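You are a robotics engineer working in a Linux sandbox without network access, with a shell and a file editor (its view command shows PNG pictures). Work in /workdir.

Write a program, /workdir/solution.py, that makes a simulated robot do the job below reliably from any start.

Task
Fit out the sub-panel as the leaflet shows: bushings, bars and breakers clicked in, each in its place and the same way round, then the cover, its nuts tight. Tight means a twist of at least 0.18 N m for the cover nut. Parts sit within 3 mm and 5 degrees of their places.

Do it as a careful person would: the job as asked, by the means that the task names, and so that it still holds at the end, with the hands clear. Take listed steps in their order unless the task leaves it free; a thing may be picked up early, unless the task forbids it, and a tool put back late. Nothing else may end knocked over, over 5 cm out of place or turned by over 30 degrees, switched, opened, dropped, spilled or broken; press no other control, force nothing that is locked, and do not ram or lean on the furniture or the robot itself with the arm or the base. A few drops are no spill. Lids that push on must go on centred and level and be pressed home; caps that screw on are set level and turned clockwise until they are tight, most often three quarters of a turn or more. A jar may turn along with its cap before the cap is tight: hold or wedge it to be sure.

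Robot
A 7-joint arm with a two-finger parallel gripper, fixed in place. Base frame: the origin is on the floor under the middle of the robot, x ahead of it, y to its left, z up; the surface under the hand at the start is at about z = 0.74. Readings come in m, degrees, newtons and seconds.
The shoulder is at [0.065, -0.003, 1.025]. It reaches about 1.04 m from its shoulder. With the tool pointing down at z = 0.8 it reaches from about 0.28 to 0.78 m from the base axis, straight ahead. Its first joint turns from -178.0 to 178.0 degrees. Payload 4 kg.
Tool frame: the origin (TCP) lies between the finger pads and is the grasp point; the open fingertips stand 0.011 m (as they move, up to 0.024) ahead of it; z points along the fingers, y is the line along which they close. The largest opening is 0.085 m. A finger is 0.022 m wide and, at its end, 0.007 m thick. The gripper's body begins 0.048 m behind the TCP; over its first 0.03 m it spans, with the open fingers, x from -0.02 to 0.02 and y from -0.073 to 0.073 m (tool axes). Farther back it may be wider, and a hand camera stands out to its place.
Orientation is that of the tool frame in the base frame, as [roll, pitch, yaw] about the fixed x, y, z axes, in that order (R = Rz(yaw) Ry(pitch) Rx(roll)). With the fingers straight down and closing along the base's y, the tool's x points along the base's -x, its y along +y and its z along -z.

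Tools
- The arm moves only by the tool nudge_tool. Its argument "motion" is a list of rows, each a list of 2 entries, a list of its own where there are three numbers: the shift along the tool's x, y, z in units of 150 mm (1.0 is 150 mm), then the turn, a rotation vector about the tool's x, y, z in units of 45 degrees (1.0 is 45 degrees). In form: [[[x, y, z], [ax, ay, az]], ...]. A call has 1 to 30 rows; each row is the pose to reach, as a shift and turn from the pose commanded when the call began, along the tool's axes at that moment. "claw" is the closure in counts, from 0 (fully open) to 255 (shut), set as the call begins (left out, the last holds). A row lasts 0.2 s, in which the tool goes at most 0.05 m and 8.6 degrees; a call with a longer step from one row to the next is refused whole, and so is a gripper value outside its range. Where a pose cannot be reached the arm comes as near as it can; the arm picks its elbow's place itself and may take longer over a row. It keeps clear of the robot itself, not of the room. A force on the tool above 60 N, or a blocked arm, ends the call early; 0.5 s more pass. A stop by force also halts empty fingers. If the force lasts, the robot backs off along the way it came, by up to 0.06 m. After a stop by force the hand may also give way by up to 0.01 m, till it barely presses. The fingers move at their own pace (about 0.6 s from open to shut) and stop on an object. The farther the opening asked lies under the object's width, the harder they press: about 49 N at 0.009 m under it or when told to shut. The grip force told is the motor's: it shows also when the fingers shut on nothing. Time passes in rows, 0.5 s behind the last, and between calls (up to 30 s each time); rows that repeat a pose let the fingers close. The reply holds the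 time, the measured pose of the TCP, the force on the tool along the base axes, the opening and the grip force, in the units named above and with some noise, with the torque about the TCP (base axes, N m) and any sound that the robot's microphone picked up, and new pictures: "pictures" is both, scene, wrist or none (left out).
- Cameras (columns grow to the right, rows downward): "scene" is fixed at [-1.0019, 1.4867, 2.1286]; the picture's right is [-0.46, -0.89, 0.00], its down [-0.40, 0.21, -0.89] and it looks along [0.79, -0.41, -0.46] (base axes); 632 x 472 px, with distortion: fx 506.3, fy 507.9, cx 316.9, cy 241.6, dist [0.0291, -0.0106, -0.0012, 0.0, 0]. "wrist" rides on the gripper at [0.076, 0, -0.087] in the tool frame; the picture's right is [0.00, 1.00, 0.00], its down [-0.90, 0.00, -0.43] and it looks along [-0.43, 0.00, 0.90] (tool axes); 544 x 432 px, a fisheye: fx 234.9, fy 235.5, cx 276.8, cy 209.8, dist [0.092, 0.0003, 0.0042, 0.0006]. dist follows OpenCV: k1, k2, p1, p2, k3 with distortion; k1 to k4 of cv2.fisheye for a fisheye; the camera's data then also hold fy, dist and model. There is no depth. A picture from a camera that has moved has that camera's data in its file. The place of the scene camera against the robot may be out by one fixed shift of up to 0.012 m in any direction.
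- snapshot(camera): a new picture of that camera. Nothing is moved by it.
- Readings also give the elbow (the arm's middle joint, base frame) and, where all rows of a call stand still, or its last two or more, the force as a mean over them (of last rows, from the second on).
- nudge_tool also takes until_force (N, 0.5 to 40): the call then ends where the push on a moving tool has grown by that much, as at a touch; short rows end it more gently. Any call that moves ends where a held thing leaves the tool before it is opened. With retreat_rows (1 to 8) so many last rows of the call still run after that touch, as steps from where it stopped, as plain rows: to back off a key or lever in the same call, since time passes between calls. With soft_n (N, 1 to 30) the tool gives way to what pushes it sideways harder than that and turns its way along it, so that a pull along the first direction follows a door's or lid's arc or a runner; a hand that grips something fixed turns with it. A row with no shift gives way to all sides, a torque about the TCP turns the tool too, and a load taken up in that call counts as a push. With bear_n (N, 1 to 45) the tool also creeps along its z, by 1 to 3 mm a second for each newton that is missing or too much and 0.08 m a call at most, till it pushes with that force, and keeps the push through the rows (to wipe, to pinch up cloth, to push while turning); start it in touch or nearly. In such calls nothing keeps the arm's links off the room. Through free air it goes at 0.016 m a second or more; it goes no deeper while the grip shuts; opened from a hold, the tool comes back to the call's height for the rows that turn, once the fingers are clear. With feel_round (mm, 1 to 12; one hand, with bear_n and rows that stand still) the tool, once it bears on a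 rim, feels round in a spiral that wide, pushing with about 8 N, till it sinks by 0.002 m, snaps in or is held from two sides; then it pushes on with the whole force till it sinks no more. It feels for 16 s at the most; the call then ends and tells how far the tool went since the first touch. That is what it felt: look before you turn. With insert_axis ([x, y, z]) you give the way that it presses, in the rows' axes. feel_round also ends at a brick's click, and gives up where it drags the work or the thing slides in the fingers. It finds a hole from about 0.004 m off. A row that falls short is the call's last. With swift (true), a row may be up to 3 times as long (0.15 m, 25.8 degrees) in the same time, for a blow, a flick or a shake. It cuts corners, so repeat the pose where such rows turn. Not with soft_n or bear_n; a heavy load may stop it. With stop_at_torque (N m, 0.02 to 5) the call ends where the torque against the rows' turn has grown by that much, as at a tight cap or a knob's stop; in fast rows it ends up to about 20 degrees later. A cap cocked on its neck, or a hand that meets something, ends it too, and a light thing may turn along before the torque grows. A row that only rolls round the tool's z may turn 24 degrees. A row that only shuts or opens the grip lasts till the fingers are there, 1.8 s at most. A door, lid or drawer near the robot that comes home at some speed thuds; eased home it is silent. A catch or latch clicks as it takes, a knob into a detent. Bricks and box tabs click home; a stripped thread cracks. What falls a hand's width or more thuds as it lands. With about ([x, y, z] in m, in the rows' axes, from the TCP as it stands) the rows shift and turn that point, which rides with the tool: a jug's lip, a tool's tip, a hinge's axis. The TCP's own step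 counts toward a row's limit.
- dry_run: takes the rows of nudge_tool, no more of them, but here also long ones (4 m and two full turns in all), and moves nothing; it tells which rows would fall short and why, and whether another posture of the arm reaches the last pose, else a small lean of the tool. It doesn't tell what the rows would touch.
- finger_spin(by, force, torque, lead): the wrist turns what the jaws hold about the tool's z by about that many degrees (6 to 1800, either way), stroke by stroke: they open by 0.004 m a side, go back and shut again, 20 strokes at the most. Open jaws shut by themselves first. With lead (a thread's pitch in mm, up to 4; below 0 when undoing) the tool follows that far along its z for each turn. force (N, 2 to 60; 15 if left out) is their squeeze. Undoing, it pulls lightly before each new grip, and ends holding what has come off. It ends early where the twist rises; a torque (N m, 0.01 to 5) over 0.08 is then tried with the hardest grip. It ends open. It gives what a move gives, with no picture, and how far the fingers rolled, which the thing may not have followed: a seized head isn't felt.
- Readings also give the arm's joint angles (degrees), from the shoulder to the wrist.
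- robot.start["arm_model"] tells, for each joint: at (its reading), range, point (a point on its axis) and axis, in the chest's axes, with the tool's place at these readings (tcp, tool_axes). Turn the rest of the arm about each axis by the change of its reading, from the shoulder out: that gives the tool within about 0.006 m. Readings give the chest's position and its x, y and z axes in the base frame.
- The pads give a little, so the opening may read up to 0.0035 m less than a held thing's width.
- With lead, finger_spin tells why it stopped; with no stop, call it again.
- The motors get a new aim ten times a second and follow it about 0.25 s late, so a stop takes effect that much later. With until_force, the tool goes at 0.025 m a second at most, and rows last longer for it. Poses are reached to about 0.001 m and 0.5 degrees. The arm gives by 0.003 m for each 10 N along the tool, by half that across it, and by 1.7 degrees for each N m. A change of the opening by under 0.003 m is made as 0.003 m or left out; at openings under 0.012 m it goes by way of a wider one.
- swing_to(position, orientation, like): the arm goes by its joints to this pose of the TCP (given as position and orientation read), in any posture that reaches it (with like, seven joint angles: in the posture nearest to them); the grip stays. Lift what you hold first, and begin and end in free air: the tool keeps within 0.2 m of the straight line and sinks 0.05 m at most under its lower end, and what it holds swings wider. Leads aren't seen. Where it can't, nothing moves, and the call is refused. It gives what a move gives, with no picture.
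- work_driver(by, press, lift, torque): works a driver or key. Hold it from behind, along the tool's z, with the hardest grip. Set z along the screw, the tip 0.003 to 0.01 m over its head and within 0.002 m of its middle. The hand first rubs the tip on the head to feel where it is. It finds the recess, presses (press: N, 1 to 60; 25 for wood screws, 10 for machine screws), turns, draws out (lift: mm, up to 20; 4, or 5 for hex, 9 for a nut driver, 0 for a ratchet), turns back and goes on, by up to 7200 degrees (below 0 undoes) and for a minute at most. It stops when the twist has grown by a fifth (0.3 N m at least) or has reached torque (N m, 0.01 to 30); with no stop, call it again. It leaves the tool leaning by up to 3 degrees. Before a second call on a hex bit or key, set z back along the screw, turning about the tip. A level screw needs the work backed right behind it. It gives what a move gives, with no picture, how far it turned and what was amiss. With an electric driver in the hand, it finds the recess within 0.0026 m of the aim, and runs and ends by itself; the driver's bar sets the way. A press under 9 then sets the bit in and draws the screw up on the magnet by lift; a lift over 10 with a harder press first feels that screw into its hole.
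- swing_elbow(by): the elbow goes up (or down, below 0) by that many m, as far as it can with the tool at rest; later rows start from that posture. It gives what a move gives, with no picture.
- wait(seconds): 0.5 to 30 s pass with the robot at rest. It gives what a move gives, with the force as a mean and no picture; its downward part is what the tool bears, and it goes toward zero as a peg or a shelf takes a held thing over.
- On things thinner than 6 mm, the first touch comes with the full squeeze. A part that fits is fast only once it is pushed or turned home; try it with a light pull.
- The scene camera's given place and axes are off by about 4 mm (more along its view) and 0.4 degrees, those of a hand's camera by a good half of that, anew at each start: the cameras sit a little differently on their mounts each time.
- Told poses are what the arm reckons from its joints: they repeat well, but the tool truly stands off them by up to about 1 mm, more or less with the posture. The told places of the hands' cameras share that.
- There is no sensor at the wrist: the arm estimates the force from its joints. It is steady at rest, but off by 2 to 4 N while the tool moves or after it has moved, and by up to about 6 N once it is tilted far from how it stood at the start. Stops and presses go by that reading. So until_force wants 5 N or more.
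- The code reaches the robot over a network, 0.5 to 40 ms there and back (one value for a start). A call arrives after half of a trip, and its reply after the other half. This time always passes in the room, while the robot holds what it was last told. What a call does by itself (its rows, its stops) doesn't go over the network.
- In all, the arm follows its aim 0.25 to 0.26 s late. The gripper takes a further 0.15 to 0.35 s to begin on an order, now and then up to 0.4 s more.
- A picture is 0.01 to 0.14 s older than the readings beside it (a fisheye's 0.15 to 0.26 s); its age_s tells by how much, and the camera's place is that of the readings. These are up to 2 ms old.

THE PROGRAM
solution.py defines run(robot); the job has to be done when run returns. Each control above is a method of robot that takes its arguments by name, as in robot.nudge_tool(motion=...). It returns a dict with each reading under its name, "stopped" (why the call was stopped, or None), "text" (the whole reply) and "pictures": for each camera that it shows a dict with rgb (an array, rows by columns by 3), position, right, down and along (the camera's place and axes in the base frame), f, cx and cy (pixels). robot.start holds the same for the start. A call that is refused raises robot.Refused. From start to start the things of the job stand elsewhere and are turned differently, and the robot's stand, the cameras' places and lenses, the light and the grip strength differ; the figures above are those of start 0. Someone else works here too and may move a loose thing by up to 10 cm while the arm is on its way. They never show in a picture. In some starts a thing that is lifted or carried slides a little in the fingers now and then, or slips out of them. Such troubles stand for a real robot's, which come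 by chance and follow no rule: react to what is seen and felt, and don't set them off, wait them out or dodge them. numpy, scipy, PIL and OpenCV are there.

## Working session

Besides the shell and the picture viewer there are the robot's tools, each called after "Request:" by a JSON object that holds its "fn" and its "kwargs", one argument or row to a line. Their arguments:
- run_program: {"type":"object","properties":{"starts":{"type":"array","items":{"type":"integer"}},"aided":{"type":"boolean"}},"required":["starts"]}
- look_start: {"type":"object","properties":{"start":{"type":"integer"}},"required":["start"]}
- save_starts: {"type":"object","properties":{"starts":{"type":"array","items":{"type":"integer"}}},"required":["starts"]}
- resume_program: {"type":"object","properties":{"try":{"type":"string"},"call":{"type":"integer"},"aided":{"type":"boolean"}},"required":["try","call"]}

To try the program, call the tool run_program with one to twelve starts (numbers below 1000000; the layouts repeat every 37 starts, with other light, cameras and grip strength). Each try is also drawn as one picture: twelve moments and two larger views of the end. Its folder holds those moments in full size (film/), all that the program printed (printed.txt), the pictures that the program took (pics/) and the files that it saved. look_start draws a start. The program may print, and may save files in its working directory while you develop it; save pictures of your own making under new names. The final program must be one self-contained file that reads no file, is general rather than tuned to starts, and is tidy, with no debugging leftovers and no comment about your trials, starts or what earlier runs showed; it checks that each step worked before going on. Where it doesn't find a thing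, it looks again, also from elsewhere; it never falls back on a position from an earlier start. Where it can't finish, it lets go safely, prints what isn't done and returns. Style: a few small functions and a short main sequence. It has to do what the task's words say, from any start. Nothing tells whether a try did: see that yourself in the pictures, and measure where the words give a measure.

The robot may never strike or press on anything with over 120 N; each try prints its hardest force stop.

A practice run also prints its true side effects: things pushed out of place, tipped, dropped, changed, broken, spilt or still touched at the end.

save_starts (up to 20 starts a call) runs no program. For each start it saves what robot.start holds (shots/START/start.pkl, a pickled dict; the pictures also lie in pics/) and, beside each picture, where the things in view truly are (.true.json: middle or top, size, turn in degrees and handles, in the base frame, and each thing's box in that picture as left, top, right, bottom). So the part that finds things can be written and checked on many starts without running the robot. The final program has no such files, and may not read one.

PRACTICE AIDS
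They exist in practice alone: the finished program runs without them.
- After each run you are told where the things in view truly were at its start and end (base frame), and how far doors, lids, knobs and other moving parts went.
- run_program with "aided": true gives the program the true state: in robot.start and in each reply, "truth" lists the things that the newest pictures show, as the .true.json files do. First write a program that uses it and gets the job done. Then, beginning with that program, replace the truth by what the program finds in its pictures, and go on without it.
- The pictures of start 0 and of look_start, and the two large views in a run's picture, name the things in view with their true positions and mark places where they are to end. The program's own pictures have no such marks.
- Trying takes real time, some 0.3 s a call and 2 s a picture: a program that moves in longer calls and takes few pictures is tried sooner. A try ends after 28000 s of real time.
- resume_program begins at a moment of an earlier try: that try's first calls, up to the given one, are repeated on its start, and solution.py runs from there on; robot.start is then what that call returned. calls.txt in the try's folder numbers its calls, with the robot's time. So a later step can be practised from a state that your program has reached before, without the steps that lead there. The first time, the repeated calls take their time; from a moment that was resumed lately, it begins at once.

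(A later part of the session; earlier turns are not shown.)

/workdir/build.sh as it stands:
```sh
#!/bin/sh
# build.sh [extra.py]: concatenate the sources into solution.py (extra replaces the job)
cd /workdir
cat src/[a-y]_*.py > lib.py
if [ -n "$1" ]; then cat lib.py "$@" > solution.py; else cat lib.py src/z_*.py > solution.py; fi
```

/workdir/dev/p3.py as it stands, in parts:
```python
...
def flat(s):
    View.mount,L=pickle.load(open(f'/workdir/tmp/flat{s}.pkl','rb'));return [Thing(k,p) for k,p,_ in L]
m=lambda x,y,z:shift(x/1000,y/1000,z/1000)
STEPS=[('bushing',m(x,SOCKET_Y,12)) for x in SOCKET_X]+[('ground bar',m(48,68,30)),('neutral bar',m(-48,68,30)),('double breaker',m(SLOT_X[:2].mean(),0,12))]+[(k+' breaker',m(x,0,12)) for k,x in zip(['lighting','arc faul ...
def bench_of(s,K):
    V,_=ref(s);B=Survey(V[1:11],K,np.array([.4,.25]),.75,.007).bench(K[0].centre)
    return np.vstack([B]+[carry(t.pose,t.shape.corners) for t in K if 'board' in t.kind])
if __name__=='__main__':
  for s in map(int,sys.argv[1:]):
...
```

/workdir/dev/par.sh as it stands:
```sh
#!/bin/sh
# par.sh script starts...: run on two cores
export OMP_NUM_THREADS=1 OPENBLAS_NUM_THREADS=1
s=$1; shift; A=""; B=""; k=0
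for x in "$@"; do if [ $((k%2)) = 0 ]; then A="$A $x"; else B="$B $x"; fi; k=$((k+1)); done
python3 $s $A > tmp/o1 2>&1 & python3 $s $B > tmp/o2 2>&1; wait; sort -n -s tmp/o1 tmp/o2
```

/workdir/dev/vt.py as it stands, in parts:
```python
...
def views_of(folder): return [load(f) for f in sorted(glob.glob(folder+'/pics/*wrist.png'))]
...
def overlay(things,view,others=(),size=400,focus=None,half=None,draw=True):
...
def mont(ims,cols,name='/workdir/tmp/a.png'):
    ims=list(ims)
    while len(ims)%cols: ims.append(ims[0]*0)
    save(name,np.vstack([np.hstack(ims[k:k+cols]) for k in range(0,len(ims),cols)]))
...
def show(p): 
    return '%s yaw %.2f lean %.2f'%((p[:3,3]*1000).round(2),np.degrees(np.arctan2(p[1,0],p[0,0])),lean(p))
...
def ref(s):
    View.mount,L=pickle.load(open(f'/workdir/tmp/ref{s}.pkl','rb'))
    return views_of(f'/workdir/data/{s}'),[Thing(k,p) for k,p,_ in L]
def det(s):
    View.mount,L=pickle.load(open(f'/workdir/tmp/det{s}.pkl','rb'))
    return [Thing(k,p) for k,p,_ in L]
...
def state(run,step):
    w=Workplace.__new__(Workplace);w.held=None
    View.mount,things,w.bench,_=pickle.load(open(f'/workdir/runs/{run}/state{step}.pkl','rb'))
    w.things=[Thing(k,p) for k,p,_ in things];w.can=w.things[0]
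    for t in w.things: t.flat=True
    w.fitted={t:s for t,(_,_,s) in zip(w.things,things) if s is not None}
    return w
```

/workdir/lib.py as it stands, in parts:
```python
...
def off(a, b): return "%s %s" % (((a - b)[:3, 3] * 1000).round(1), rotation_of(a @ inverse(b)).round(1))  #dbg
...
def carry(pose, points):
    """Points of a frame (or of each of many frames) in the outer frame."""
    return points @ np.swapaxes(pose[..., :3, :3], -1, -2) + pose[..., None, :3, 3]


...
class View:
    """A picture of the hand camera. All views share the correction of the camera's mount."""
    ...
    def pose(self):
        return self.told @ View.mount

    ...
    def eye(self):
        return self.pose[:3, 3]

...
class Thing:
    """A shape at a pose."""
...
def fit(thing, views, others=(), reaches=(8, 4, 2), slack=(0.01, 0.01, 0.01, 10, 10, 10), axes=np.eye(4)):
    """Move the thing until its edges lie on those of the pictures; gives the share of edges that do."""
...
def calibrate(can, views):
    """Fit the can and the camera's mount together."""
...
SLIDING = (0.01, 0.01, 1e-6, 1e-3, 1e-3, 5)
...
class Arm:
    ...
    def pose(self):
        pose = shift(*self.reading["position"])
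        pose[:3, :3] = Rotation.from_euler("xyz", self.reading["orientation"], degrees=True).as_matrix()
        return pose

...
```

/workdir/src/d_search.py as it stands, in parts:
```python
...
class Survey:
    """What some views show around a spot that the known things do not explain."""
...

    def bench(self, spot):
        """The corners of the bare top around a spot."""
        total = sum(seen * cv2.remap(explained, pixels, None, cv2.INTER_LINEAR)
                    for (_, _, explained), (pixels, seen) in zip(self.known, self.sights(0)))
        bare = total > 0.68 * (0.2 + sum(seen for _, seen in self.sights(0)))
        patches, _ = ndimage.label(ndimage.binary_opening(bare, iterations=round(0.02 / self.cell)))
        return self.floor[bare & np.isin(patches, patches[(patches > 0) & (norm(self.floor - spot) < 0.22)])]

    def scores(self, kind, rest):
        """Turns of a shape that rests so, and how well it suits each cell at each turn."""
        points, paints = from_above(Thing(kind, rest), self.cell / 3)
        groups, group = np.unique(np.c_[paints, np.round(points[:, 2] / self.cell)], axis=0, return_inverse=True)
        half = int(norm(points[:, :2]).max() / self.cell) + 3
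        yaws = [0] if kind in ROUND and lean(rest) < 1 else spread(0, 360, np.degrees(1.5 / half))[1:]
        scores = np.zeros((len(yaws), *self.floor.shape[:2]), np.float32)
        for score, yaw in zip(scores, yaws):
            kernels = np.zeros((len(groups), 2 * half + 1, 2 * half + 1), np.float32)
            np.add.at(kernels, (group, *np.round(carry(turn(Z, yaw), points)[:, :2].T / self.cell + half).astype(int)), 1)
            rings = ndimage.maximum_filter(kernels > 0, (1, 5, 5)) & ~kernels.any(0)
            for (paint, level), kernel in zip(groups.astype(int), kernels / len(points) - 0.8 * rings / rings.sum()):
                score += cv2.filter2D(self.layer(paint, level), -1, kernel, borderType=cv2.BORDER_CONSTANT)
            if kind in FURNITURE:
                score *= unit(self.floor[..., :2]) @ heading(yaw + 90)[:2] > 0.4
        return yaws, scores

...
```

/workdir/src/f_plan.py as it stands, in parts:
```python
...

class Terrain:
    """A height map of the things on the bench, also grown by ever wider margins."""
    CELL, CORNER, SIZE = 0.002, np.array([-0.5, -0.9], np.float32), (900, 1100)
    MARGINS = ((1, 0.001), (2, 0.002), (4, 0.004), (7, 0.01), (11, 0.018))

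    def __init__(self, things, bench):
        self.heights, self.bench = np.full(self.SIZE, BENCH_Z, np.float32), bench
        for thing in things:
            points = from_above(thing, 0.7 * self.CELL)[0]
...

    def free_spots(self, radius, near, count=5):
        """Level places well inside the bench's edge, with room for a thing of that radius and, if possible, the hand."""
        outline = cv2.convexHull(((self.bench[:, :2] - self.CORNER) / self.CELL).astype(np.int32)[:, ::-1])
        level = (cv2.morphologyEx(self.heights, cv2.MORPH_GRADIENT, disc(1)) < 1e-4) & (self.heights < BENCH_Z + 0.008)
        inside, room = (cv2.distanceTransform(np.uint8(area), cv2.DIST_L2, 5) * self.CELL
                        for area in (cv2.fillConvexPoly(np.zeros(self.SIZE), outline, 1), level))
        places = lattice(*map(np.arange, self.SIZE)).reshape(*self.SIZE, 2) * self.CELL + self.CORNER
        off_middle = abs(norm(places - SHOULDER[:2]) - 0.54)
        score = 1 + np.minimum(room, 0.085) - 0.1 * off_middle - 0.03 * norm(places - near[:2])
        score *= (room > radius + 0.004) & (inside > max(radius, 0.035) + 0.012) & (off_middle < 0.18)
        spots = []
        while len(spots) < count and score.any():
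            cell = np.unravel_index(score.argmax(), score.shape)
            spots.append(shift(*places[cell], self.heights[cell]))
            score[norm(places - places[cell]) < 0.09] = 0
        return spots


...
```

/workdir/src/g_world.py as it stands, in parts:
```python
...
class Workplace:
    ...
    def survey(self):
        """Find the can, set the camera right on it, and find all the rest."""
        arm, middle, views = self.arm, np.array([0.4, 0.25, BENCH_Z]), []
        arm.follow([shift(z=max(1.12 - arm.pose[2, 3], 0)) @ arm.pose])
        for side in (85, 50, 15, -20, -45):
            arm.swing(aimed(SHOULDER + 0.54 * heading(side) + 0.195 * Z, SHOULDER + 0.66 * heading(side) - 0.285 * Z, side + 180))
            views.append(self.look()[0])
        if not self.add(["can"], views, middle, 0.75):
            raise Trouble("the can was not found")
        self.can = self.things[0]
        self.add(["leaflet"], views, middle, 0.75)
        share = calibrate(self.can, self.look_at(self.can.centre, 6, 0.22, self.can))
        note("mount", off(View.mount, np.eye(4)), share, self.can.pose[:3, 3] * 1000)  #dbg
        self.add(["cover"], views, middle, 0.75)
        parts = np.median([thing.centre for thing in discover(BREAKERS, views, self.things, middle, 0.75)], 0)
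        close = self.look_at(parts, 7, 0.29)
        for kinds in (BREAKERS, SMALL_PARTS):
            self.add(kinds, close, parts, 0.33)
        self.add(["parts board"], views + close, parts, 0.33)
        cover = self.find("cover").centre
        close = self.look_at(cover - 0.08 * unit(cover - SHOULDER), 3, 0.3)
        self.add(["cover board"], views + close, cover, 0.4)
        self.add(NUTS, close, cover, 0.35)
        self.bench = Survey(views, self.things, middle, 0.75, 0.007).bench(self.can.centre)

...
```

```bash
cd /workdir && python3 - <<'EOF'
s=open('dev/p3.py').read()
s=s.replace("return [Thing(k,p) for k,p,_ in L]\n","K=[Thing(k,p) for k,p,_ in L]\n    for t in K: t.flat=True\n    return K\n")
a=s.index('    V,_=ref(s)');b=s.index("if __name__")
s=s[:a]+"    return footprints(K)\n"+s[b:]
open('dev/p3.py','w').write(s)
s=open('src/d_search.py').read()
a=s.index('    def bench(self, spot)');b=s.index('    def scores(')
open('src/d_search.py','w').write(s[:a]+s[b:])
s=open('src/f_plan.py').read()
s=s.replace('''class Terrain:''','''def footprints(things):
    """Points that are sure to be over the bench."""
    return np.vstack([carry(thing.pose, thing.shape.corners) if "board" in thing.kind else thing.centre for thing in things])


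class Terrain:''')
s=s.replace("(inside > max(radius, 0.035) + 0.012)","(inside > radius)").replace("near, count=5)","near, count=6)")
open('src/f_plan.py','w').write(s)
s=open('src/g_world.py').read()
s=s.replace("Survey(views, self.things, middle, 0.75, 0.007).bench(self.can.centre)","footprints(self.things)")
open('src/g_world.py','w').write(s)
EOF
./build.sh; dev/par.sh dev/p3.py $(seq 0 24) | cut -c1-330
```

```text
Still running in the background as job /tmp/bash_jobs.1000/9bc8fe3f76cd (pid 5946).
```

```bash
cd /workdir && cat > dev/c1.py <<'EOF'
from vt import *
for run in sys.argv[1:]:
    V=views_of('runs/'+run)[1:];w=state(run,0);print(run,off(View.mount,np.eye(4)))
    C=V[5:11]
    for v in C: print('   ',v.name,(v.eye-w.can.centre).round(2),'roll',round(np.degrees(np.arctan2(v.pose[1,0],v.pose[0,0]))))
    for k in range(3):
        sh=calibrate(w.can,C);print('  again',off(View.mount,np.eye(4)),round(sh,3),show(w.can.pose))
    det(int(run.split('start')[1]));print('  ref',off(View.mount,np.eye(4)))
    sh=calibrate(w.can,C);print('  from ref',off(View.mount,np.eye(4)),round(sh,3),show(w.can.pose))
EOF
OMP_NUM_THREADS=1 python3 dev/c1.py 017_start5 017_start1
```

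```text
017_start5 [-0.8  3.  -2.5] [-0.1  0.7 -0.8]
    017 [0.   0.   0.22] roll 0
    023 [-0.17  0.    0.14] roll 91
    026 [ 0.15 -0.08  0.15] roll -89
    028 [ 0.   -0.17  0.14] roll -179
    032 [-0.09  0.15  0.15] roll 1
    034 [0.04 0.07 0.21] roll -89
  again [-0.9  3.  -2.5] [-0.1  0.7 -0.8] 0.465 [451.97 461.85 740.  ] yaw -42.03 lean 0.00
  again [-0.8  3.  -2.5] [-0.1  0.7 -0.8] 0.465 [451.98 461.85 740.  ] yaw -42.06 lean 0.00
  again [-0.9  3.1 -2.5] [-0.1  0.7 -0.8] 0.465 [451.98 461.85 740.  ] yaw -42.03 lean 0.00
  ref [ 0.3  1.4 -2.9] [-0.4  0.2  0.2]
  from ref [-0.9  3.1 -2.5] [-0.1  0.7 -0.8] 0.465 [451.98 461.85 740.  ] yaw -42.03 lean 0.00
017_start1 [ 2.5 -0.1 -0.2] [-0.1 -0.   0.2]
    017 [ 0.   -0.07  0.21] roll -90
    021 [0.   0.13 0.18] roll 0
    023 [-0.15  0.09  0.15] roll 90
    027 [0.13 0.   0.18] roll -90
    029 [-0.   -0.17  0.14] roll 180
    032 [-0.15 -0.08  0.15] roll 90
  again [ 2.6 -0.1 -0.2] [-0.1 -0.   0.2] 0.524 [607.57  69.53 740.  ] yaw -80.36 lean 0.00
  again [ 2.6 -0.1 -0.2] [-0.1 -0.   0.2] 0.523 [607.56  69.53 740.  ] yaw -80.36 lean 0.00
  again [ 2.6 -0.1 -0.2] [-0.1 -0.   0.2] 0.522 [607.57  69.53 740.  ] yaw -80.35 lean 0.00
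  ref [ 2.4 -0.9 -0.7] [-0.3  0.1 -0.1]
  from ref [ 2.6 -0.1 -0.2] [-0.1 -0.   0.2] 0.523 [607.56  69.52 740.  ] yaw -80.35 lean 0.00
```

```bash
cd /workdir && cat /tmp/bash_jobs.1000/9bc8fe3f76cd/stdout | cut -c1-300; cat > dev/c2.py <<'EOF'
from vt import *
run=sys.argv[1];V=views_of('runs/'+run)[1:];w=state(run,0);C=V[5:11]
for name in ('run','ref'):
    if name=='ref': det(int(run.split('start')[1]));fit(w.can,C,slack=SLIDING)
    print(name,show(w.can.pose))
    for v in V[:5]+C:
        t=Thing('can',w.can.pose);s=fit(t,[v],reaches=(4,2,2),slack=(.003,)*3+(1,1,1));print('  ',v.name,round(s,2),off(t.pose,w.can.pose))
    if name=='run': mont([overlay([w.can],v,size=380,half=170) for v in C],3)
EOF
python3 dev/c2.py 017_start5
```

```text
0 88s bus:16[w23 7>7][w23 52>45] gro:24[w21 0>0][w75 45>45] neu:24[w21 0>0][w75 45>45] out:16[w75 0>0][w75 45>45] arc:19[w70 16>15][w75 45>45] cov:2
1 78s bus:15[w23 7>7][w23 52>45] neu:24[w21 15>15][w75 45>45] out:15[w75 8>0][w75 45>45] arc:16[w75 5>0][w75 45>45] cov:1
2 17s neu:25[w21 0>0][w75 45>45] lig:18[w42 30>30][w75 45>45] cov:2
3 12s arc:17[w75 30>30][w75 45>45] cov:2
4 52s bus:16[w23 8>8][w23 52>45] bus:17[w33 9>9][w23 52>45] NEU:INF(R0.71 HERE0 GOAL20)PARK ARC(R0.71 HERE0 GOAL20)PARK OUT(r0.71 here0 goal20)PARK dou[w75 0>0][w75 45>45][w75 15>15] out:20[w70 45>45][w75 45>45] cov:1
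5 42s bus:16[w33 17>9][w23 52>45] bus:17[w23 8>8][w23 52>45] gro:19[w21 0>0][w75 45>45] arc:16[w75 15>15][w75 45>45] cov:1
6 39s bus:18[w23 7>7][w23 52>45] neu:24[w21 0>0][w75 45>45] out:15[w42 0>0][w75 45>45] cov:2
7 48s bus:15[w23 2>7][w23 52>45] bus:18[w33 21>7][w23 52>45] gro:21[w75 0>0][w75 45>45] out:16[w42 7>0][w75 45>45] cov:1
8 42s bus:17[w33 7>7][w23 52>45] gro:21[w75 0>0][w75 45>45] lig:16[w75 0>0][w75 45>45] out:15[w42 0>0][w75 45>45] cov:2
9 48s bus:16[w23 23>23][w23 52>45] gro:19[w21 0>0][w75 45>45] cov:1
10 47s bus:16[w23 7>7][w23 52>45] out:15[w42 8>15][w75 45>45] cov:1
11 35s bus:15[w23 7>7][w23 52>45] out:16[w42 8>0][w75 45>45] cov:1
12 43s bus:16[w23 8>8][w23 52>45] bus:18[w23 7>7][w23 52>45] neu:19[w75 45>45 TIGHT] dou:15[w75 0>0][w42 45>45] out:15[w42 0>0][w75 45>45] cov:1
13 40s bus:17[w23 8>8][w23 52>45] neu:19[w21 0>0][w75 45>45] lig:16[w42 15>15][w75 45>45] out:16[w75 0>0][w75 45>45] cov:1
14 47s BUS:INF(r0.66 here0 goal234)PARK out[w33 12>31][w23 52>45] gro:24[w75 15>15][w75 45>45] neu:22[w21 0>0][w75 45>45] lig:16[w42 15>15][w75 45>45] arc:19[w70 15>15][w75 45>45] cov:9[w10 32>30]
15 26s bus:15[w23 7>7][w23 52>45] cov:1
16 58s bus:10[w23 56>30] bus:16[w23 7>7][w23 52>45] gro:19[w75 0>0][w75 45>45] neu:20[w75 0>0][w75 45>45] cov:1
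17 56s bus:15[w23 7>7][w23 52>45] bus:15[w23 7>7][w23 52>45] lig:16[w42 8>15][w75 45>45] cov:2
18 37s bus:16[w23 7>23][w23 52>45] lig:18[w70 15>15][w75 45>45] cov:1
19 54s bus:15[w23 7>7][w23 52>45] bus:17[w33 12>12][w23 52>45] lig:17[w75 16>15][w75 45>45] out:19[w70 15>15][w75 45>45] cov:1
20 69s bus:20[w33 31>12][w23 52>45] BUS:INF(R0.37 HERE0 GOAL522)PARK BUS(r0.37 here0 goal522)PARK dou[w23 7>7][w23 52>45] BUS:INF(R0.64 HERE2092 GOAL492)PARK DOU(R0.64 HERE2092 GOAL492)PARK DOU(R0.64 HERE2092 GOAL492)PARK DOU(R0.64 HERE2092 GOAL492)PARK DOU(R0.64 HERE2092 GOAL492)PARK DOU(r0.64 here
21 57s bus:15[w23 7>7][w23 52>45] neu:26[w21 8>0 TIGHT][w75 45>45] arc:15[w42 0>0][w75 45>45] cov:1
22 36s NEU:INF(R0.69 HERE592 GOAL98)PARK LIG(R0.69 HERE370 GOAL98)PARK LIG(R0.69 HERE370 GOAL98)PARK LIG(R0.69 HERE370 GOAL98)PARK LIG(R0.69 HERE370 GOAL98)PARK LIG(r0.69 here370 goal98)PARK lig arc:16[w75 0>0][w75 45>45] arc:16[w42 8>0][w75 45>45] cov:1
23 41s bus:16[w23 7>7][w23 52>45] lig:17[w42 30>30][w75 45>45] cov:6[w10 31>30] NO nut
24 43s bus:17[w23 8>8][w23 52>45] bus:9[w23 55>30] neu:21[w75 15>15][w75 45>45] lig:17[w75 0>0][w75 45>45] out:16[w42 7>15][w75 45>45] cov:1
run [451.97 461.85 740.  ] yaw -42.05 lean 0.00
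   004 0.54 [4.9 4.9 4.1] [-0.2 -0.7 -0.3]
   006 0.59 [ 2.  -1.   0.1] [-0.3 -0.6 -0.3]
   009 0.5 [-3.3 -4.1 -4.1] [-0.5 -0.3 -0.2]
   011 0.37 [-9.7 -1.9 -3.5] [-0.6  1.1 -0.7]
   014 0.0 [0. 0. 0.] [-0.  0. -0.]
   017 0.61 [-0.8  0.2 -0.9] [ 0.3 -0.6 -0. ]
   023 0.49 [0.6 0.4 0.3] [-0.2 -0.1  0. ]
   026 0.5 [ 0.3 -0.5 -0.4] [ 0.3 -0.7 -0.2]
   028 0.45 [ 0.1 -0.1 -0.4] [-0.  -0.4  0. ]
   032 0.53 [0.2 0.  0.3] [-0.2  0.1  0. ]
   034 0.52 [0.2 0.2 0.2] [-0.2  0.  -0.1]
ref [451.96 461.98 740.  ] yaw -43.12 lean 0.00
   004 0.55 [ 0.2 -1.6  1.1] [-0.5 -0.1 -0.1]
   006 0.59 [-0.8 -0.5  0.3] [-0.2  0.1 -0.1]
   009 0.49 [-0.4  1.  -0. ] [ 0.1  0.2 -0. ]
   011 0.47 [ 0.8 -0.8  0.3] [-1.  -0.7 -0.4]
   014 0.0 [0. 0. 0.] [ 0. -0. -0.]
   017 0.61 [-1.2  0.2 -0.9] [-0.1 -0.3  0. ]
   023 0.49 [0.5 0.5 0. ] [ 0.3 -0.4  0.2]
   026 0.5 [-0.2 -0.8 -0.5] [-0.1  0.1  0.2]
   028 0.45 [-0.3 -0.1 -0.7] [0.3 0.2 0.2]
   032 0.53 [0.5 0.3 0. ] [-0.1 -0.3  0.1]
   034 0.52 [0.4 0.2 0.1] [-0.   0.  -0.1]
```

```bash
cd /workdir && ls && wc -l src/*.py && cat build.sh && cat src/a_geom.py src/b_shapes.py
```

```text
build.sh
data
dev
lib.py
pics
runs
shots
solution.py
src
start0
tmp
   87 src/a_geom.py
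  200 src/b_shapes.py
  194 src/c_vision.py
  196 src/d_search.py
  180 src/e_arm.py
  194 src/f_plan.py
  201 src/g_world.py
  259 src/h_hands.py
  104 src/z_job.py
 1615 total
#!/bin/sh
# build.sh [extra.py]: concatenate the sources into solution.py (extra replaces the job)
cd /workdir
cat src/[a-y]_*.py > lib.py
if [ -n "$1" ]; then cat lib.py "$@" > solution.py; else cat lib.py src/z_*.py > solution.py; fi
"""Fit out the sub-panel: bushings, bars, breakers, cover and cover nuts.

Every thing has a simple solid model. Its pose comes from fitting that model to pictures of the hand camera.
Grasps are planned against a height map of the bench; a part that lies on its side, or cannot be reached the
right way, is first set down on a free spot and taken anew. Lengths are metres and angles degrees; only the
drawings of the shapes are in millimetres. A pose is a 4 x 4 matrix.
"""
import functools
import itertools
from collections import Counter

import cv2
import numpy as np
from scipy import ndimage
from scipy.spatial.transform import Rotation

BENCH_Z = 0.74
SHOULDER = np.array([0.06, 0.0, 1.025])
X, Y, Z = np.eye(3)


class Trouble(Exception):
    """A step did not work."""


class CanMoved(Trouble):
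    """The can is not where it was."""


def note(*words): print(*[np.round(w, 2).tolist() if isinstance(w, (np.ndarray, float, np.floating)) else w for w in words], file=open("log.txt", "a"))  #dbg
def off(a, b): return "%s %s" % (((a - b)[:3, 3] * 1000).round(1), rotation_of(a @ inverse(b)).round(1))  #dbg
# ---------------------------------------------------------------- poses

def shift(x=0.0, y=0.0, z=0.0):
    pose = np.eye(4)
    pose[:3, 3] = x, y, z
    return pose


def turn(axis, degrees=1.0):
    pose = np.eye(4)
    pose[:3, :3] = Rotation.from_rotvec(np.multiply(axis, degrees), degrees=True).as_matrix()
    return pose


def inverse(pose):
    return np.linalg.inv(pose)


def carry(pose, points):
    """Points of a frame (or of each of many frames) in the outer frame."""
    return points @ np.swapaxes(pose[..., :3, :3], -1, -2) + pose[..., None, :3, 3]


def rotation_of(pose):
    return Rotation.from_matrix(pose[..., :3, :3]).as_rotvec(degrees=True)


def norm(vectors):
    return np.linalg.norm(vectors, axis=-1)


def unit(vectors):
    return vectors / (norm(vectors)[..., None] + 1e-12)


def heading(degrees):
    return turn(Z, degrees)[:3, 0]


def gap(a, b):
    """Distance and angle between two poses."""
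    return norm(a[:3, 3] - b[:3, 3]), norm(rotation_of(inverse(a) @ b))


def lean(pose):
    """Angle between a pose's z and the vertical."""
    return np.degrees(np.arccos(np.clip(pose[..., 2, 2], -1, 1)))


def lattice(*axes):
    return np.stack(np.meshgrid(*axes, indexing="ij"), -1).reshape(-1, len(axes))


def spread(low, high, step):
    return np.linspace(low, high, int(np.ceil((high - low) / step - 1e-6)) + 1)


# ---------------------------------------------------------------- shapes

# Mean and spread of each paint: log brightness, red minus green, green minus blue (see colour_features).
PAINTS = {
    "bench": ((0.00, 0.168, 0.25), (0.25, 0.03, 0.04)),
    "wood": ((0.22, 0.13, 0.235), (0.28, 0.03, 0.04)),
    "rim": ((0.05, 0.20, 0.24), (0.40, 0.035, 0.04)),
    "black": ((-0.90, 0.04, 0.04), (0.30, 0.06, 0.07)),
    "grey": ((0.05, -0.01, 0.00), (0.30, 0.04, 0.05)),
    "shaded": ((-0.45, -0.02, 0.00), (0.45, 0.04, 0.05)),
    "white": ((0.35, 0.02, 0.04), (0.35, 0.04, 0.05)),
    "pale": ((0.15, 0.01, 0.03), (0.40, 0.05, 0.06)),
    "brass": ((0.05, 0.21, 0.50), (0.40, 0.11, 0.10)),
    "copper": ((-0.10, 0.45, 0.26), (0.50, 0.15, 0.07)),
    "yellow": ((0.00, 0.27, 0.73), (0.40, 0.08, 0.15)),
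    "dark": ((-0.85, 0.04, 0.05), (0.35, 0.08, 0.12)),
    "blue": ((-0.30, -0.29, -0.57), (0.35, 0.09, 0.15)),
    "green": ((-0.35, -0.52, 0.48), (0.35, 0.17, 0.10)),
    "red": ((-0.30, 1.00, 0.01), (0.40, 0.28, 0.07)),
}
PAINT = {name: index for index, name in enumerate(PAINTS)}
PAINT_MEAN, PAINT_SPREAD = np.array(list(PAINTS.values()), np.float32).transpose(1, 0, 2)


def box(paint, x, y, z, axis=-1):
    """A block; each extent is a (low, high) pair or a half size."""
    return PAINT[paint], axis, [np.sort(e) if np.ndim(e) else (-e, e) for e in (x, y, z)]


def around(middle, half):
    return middle - half, middle + half


def rod(paint, x, y, radius, z):
    """A cylinder along z."""
    return box(paint, around(x, radius), around(y, radius), z, axis=2)


class Shape:
    """A solid made of blocks and cylinders."""

    def __init__(self, *solids):
        self.solids = solids
        self.paint = np.array([s[0] for s in solids])
        self.axis = np.array([s[1] for s in solids])
        self.low, self.high = np.array([s[2] for s in solids], float).transpose(2, 0, 1) / 1000
        self.middle, self.half = (self.low + self.high) / 2, (self.high - self.low) / 2
        self.radial = (self.axis[:, None] >= 0) & (self.axis[:, None] != np.arange(3))
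        self.corners = lattice(*zip(self.low.min(0), self.high.max(0)))
        self.centre = self.corners.mean(0)
        self.radius = norm(self.corners[0] - self.centre)

    def shifted(self, offset):
        return [(paint, axis, extents + 1000 * offset[:, None]) for paint, axis, extents in self.solids]

    def cast(self, origins, rays):
        """For each ray: the distance to the solid that it meets (or inf), that solid (or -1) and its face."""
        rays = np.where(abs(rays) < 1e-6, 1e-6, rays).astype(np.float32)
        origins = np.broadcast_to(origins, rays.shape).astype(np.float32)
        depth, solid, face = np.full(len(rays), np.inf), np.full(len(rays), -1), np.zeros(len(rays), int)
        for index, (middle, half, radial) in enumerate(zip(self.middle, self.half, self.radial)):
            offset = middle.astype(np.float32) - origins
            mid, reach = offset / rays, half.astype(np.float32) / abs(rays)
            enter, leave = mid - reach, mid + reach
            at = np.flatnonzero(np.maximum(np.maximum(enter[:, 0], enter[:, 1]), enter[:, 2])
                                <= np.minimum(np.minimum(leave[:, 0], leave[:, 1]), leave[:, 2]))
            enter, leave = enter[at], leave[at]
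            if radial.any():
                ray, off = rays[at][:, radial], offset[at][:, radial]
                square = (ray * ray).sum(1)
                nearest = (ray * off).sum(1) / square
                inside = half[radial][0] ** 2 - ((off - ray * nearest[:, None]) ** 2).sum(1)
                chord = np.sign(inside) * np.sqrt(abs(inside) / square)
                enter[:, radial], leave[:, radial] = (nearest - chord)[:, None], (nearest + chord)[:, None]
            first = enter.max(1)
            hit = (first <= leave.min(1)) & (first > 0) & (first < depth[at])
            depth[at[hit]], solid[at[hit]], face[at[hit]] = first[hit], index, enter[hit].argmax(1)
        return depth, solid, face

    def distance(self, points):
        """Signed distance of points from the shape."""
        offset = abs(points[..., None, :] - self.middle)
        over = np.where(self.radial, norm(offset * self.radial)[..., None], offset) - self.half
        outside = np.maximum(over, 0) * np.where(self.radial, np.sqrt(0.5), 1)
        return (norm(outside) + np.minimum(over.max(-1), 0)).min(-1)

    @functools.cache
    def skin(self, step):
        """Points all over the surface."""
        points = []
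        for low, high, middle, half, radial in zip(self.low, self.high, self.middle, self.half, self.radial):
            offset = lattice(*[spread(a, b, step) for a, b in zip(low, high)]) - middle
            offset = offset[(abs(offset) > half - 1e-9).any(1)]
            if radial.any():
                offset[:, radial] = unit(offset[:, radial]) * abs(offset[:, radial]).max(1, keepdims=True)
            points.append(offset + middle)
        points = np.concatenate(points)
        return points[self.distance(points) > -1e-4]

    @functools.cache
    def creases(self):
        """Points on the edges, each with the edge's direction."""
        step, edges = max(0.002, self.radius / 40), []
        for middle, half, axis in zip(self.middle, self.half, self.axis):
            for k in range(3) if axis < 0 else [axis]:
                along, u, v = np.roll(np.eye(3), -k, 0)
                if axis < 0:
                    places = spread(-half[k], half[k], step)[1:-1]
                    edges += [(middle + t * along + half * (a * u + b * v), along)
                              for t in places for a in (-1, 1) for b in (-1, 1)]
                else:
                    count = max(6, int(2 * np.pi * (half @ u) / step))
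                    edges += [(middle + half * (end * along + np.cos(a) * u + np.sin(a) * v), np.cos(a) * v - np.sin(a) * u)
                              for a in np.arange(count) * 2 * np.pi / count for end in (-1, 1)]
        edges = np.array(edges)
        return edges[self.distance(edges[:, 0]) > -1e-4]

    def edges(self, eye):
        """The creases and, as seen from the eye, the outlines of the cylinders."""
        edges = []
        for middle, half, axis, radial in zip(self.middle, self.half, self.axis, self.radial):
            if axis >= 0 and half[axis] > 0.0015:
                along, toward = np.eye(3)[axis], (eye - middle) * radial
                facing = min(half[radial][0] / norm(toward), 1)
                side = np.cross(along, unit(toward)) * np.sqrt(1 - facing ** 2)
                edges += [(middle + t * along + half * (facing * unit(toward) + sign * side), along)
                          for t in spread(-half[axis], half[axis], 0.0015)[1:-1] for sign in (-1, 1)]
        return np.concatenate([self.creases(), np.reshape(edges, (-1, 2, 3))])


def breaker(paint, toggle, poles=1, extra=()):
    half = 12.5 * poles - 0.4
    screws = [rod("brass", 25 * k - 12.5 * (poles - 1), 29, 4, (53.5, 55)) for k in range(poles)]
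    holes = [box("dark", around(25 * k - 12.5 * (poles - 1), 4), (37, 37.6), (37, 44)) for k in range(poles)]
    return Shape(box(paint, half, 37.5, (10, 53.5)), box(paint, half, 21, (53.5, 70)), box(paint, half - 2.5, 25, (0, 10)),
                 box(toggle, half - 4.2, (-7.5, -1), (70, 79)), box("white", 10, (-19.5, -11), (70, 70.1)),
                 *screws, *holes, *extra)


def bar(paint, screw):
    places = np.linspace(-30, 30, 6)
    return Shape(box(paint, 37.5, 6, (0, 19.6)), *[rod(screw, x, 0, 3, (19.6, 21.2)) for x in places],
                 *[box("dark", around(x, 1.9), 6.1, around(12.6, 1.9), axis=1) for x in places])


def frame(paint, x, y, wall, z):
    """Four walls inside the given outline."""
    (left, right), (front, back) = x, y
    return [box(paint, x, (front, front + wall), z), box(paint, x, (back - wall, back), z),
            box(paint, (left, left + wall), y, z), box(paint, (right - wall, right), y, z)]


def board(*fittings):
    return Shape(box("wood", 135, 150, (0, 6)), *frame("rim", (-135, 135), (-150, 150), 6, (0, 12)), *fittings)


SLOT_X = 25.4 * (np.arange(8) - 3.5)
SOCKET_X, SOCKET_Y = (-60, 0, 60), -77
HOLDER_X, HOLDER_Y = 48, 68
STUDS = [(x, y) for x in (-108, 108) for y in (-93, 93)]

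SHAPES = {
    "can": Shape(
        box("shaded", 125, 110, (0, 2)), *frame("shaded", (-125, 125), (-110, 110), 2.8, (0, 70)),
        *[box("grey", (x * 96 / 108, x * 124 / 108), (y * 81 / 93, y * 109 / 93), (67, 70)) for x, y in STUDS],
        *[rod("pale", x, y, 2.9, (70, 82.5)) for x, y in STUDS],
        box("black", 105.3, 26, (0, 12)), box("black", 105.3, (-46.3, -26), (0, 21.5)), box("black", 105.3, (26, 42.3), (0, 21.5)),
        *[box("black", around(x, 2.6), 26, (0, 21.5)) for x in 25.4 * np.arange(-4, 5)],
        *[box("copper", around(x, 5.1), 18.1, (12, 12.4)) for x in SLOT_X],
        *[rod("grey", x, SOCKET_Y, 15, (0, 22)) for x in SOCKET_X],
        *[rod("black", x, SOCKET_Y, 10.5, (22, 22.1)) for x in SOCKET_X],
        *[solid for paint, x in (("white", -HOLDER_X), ("green", HOLDER_X)) for solid in (
            box(paint, around(x, 41), around(HOLDER_Y, 9.4), (0, 30)),
            *frame(paint, around(x, 41), around(HOLDER_Y, 9.4), 2.7, (30, 36)))]),
    "cover": Shape(
        box("grey", 125, (23.5, 110), (0, 2)), box("grey", 125, (-110, -23.5), (0, 2)),
        box("grey", (-125, -103.3), 23.5, (0, 2)), box("grey", (103.3, 125), 23.5, (0, 2)),
        box("black", 30, around(-45, 4.8), (2, 22)), box("black", 30, around(45, 4.8), (2, 22)),
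        box("white", (-30, 70), (64.7, 94.7), (2, 2.1)), rod("yellow", -64, 69, 10, (2, 2.1)),
        *[rod("black", x, y, 4, (2, 2.1)) for x, y in STUDS]),
    "bushing": Shape(rod("blue", 0, 0, 11.7, (13, 34.3)), rod("blue", 0, 0, 14.3, (9, 13)), rod("blue", 0, 0, 9.7, (1, 9)),
                     rod("black", 0, 0, 6.8, (34.3, 34.4))),
    "ground bar": bar("brass", "green"),
    "neutral bar": bar("pale", "pale"),
    "double breaker": breaker("black", "yellow", poles=2),
    "lighting breaker": breaker("black", "blue"),
    "outlet breaker": breaker("pale", "red"),
    "arc fault breaker": breaker("pale", "dark", extra=[box("green", 6, (8, 17), (70, 72))]),
    "nut": Shape(rod("black", 0, 0, 12.5, (5, 15)), rod("black", 0, 0, 7, (0, 5))),
    "parts board": board(
        *[box("wood", (-125, end), around(y, 5.5), (6, 15.5)) for y, end in ((127, 125), (62.5, 125), (19.6, 15), (-44.8, 15))],
        *[rod("wood", x, -108.6, 16.6, (6, 15)) for x in (-80, 0, 80)]),
    "cover board": board(*[box("wood", around(x, 4.5), (-59, 125), (6, 18)) for x in (-70, 70)]),
    "leaflet": Shape(box("white", 210, (0, 297), (-3, 0)),
                     *[box("white", 208, (0.58 * z, 297 - 1.73 * z), (-z - 16, 16 - z)) for z in (19, 51, 83, 112)]),
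}

ROUND = ("bushing", "nut")
TWINS = ("lighting breaker", "outlet breaker", "arc fault breaker")
```

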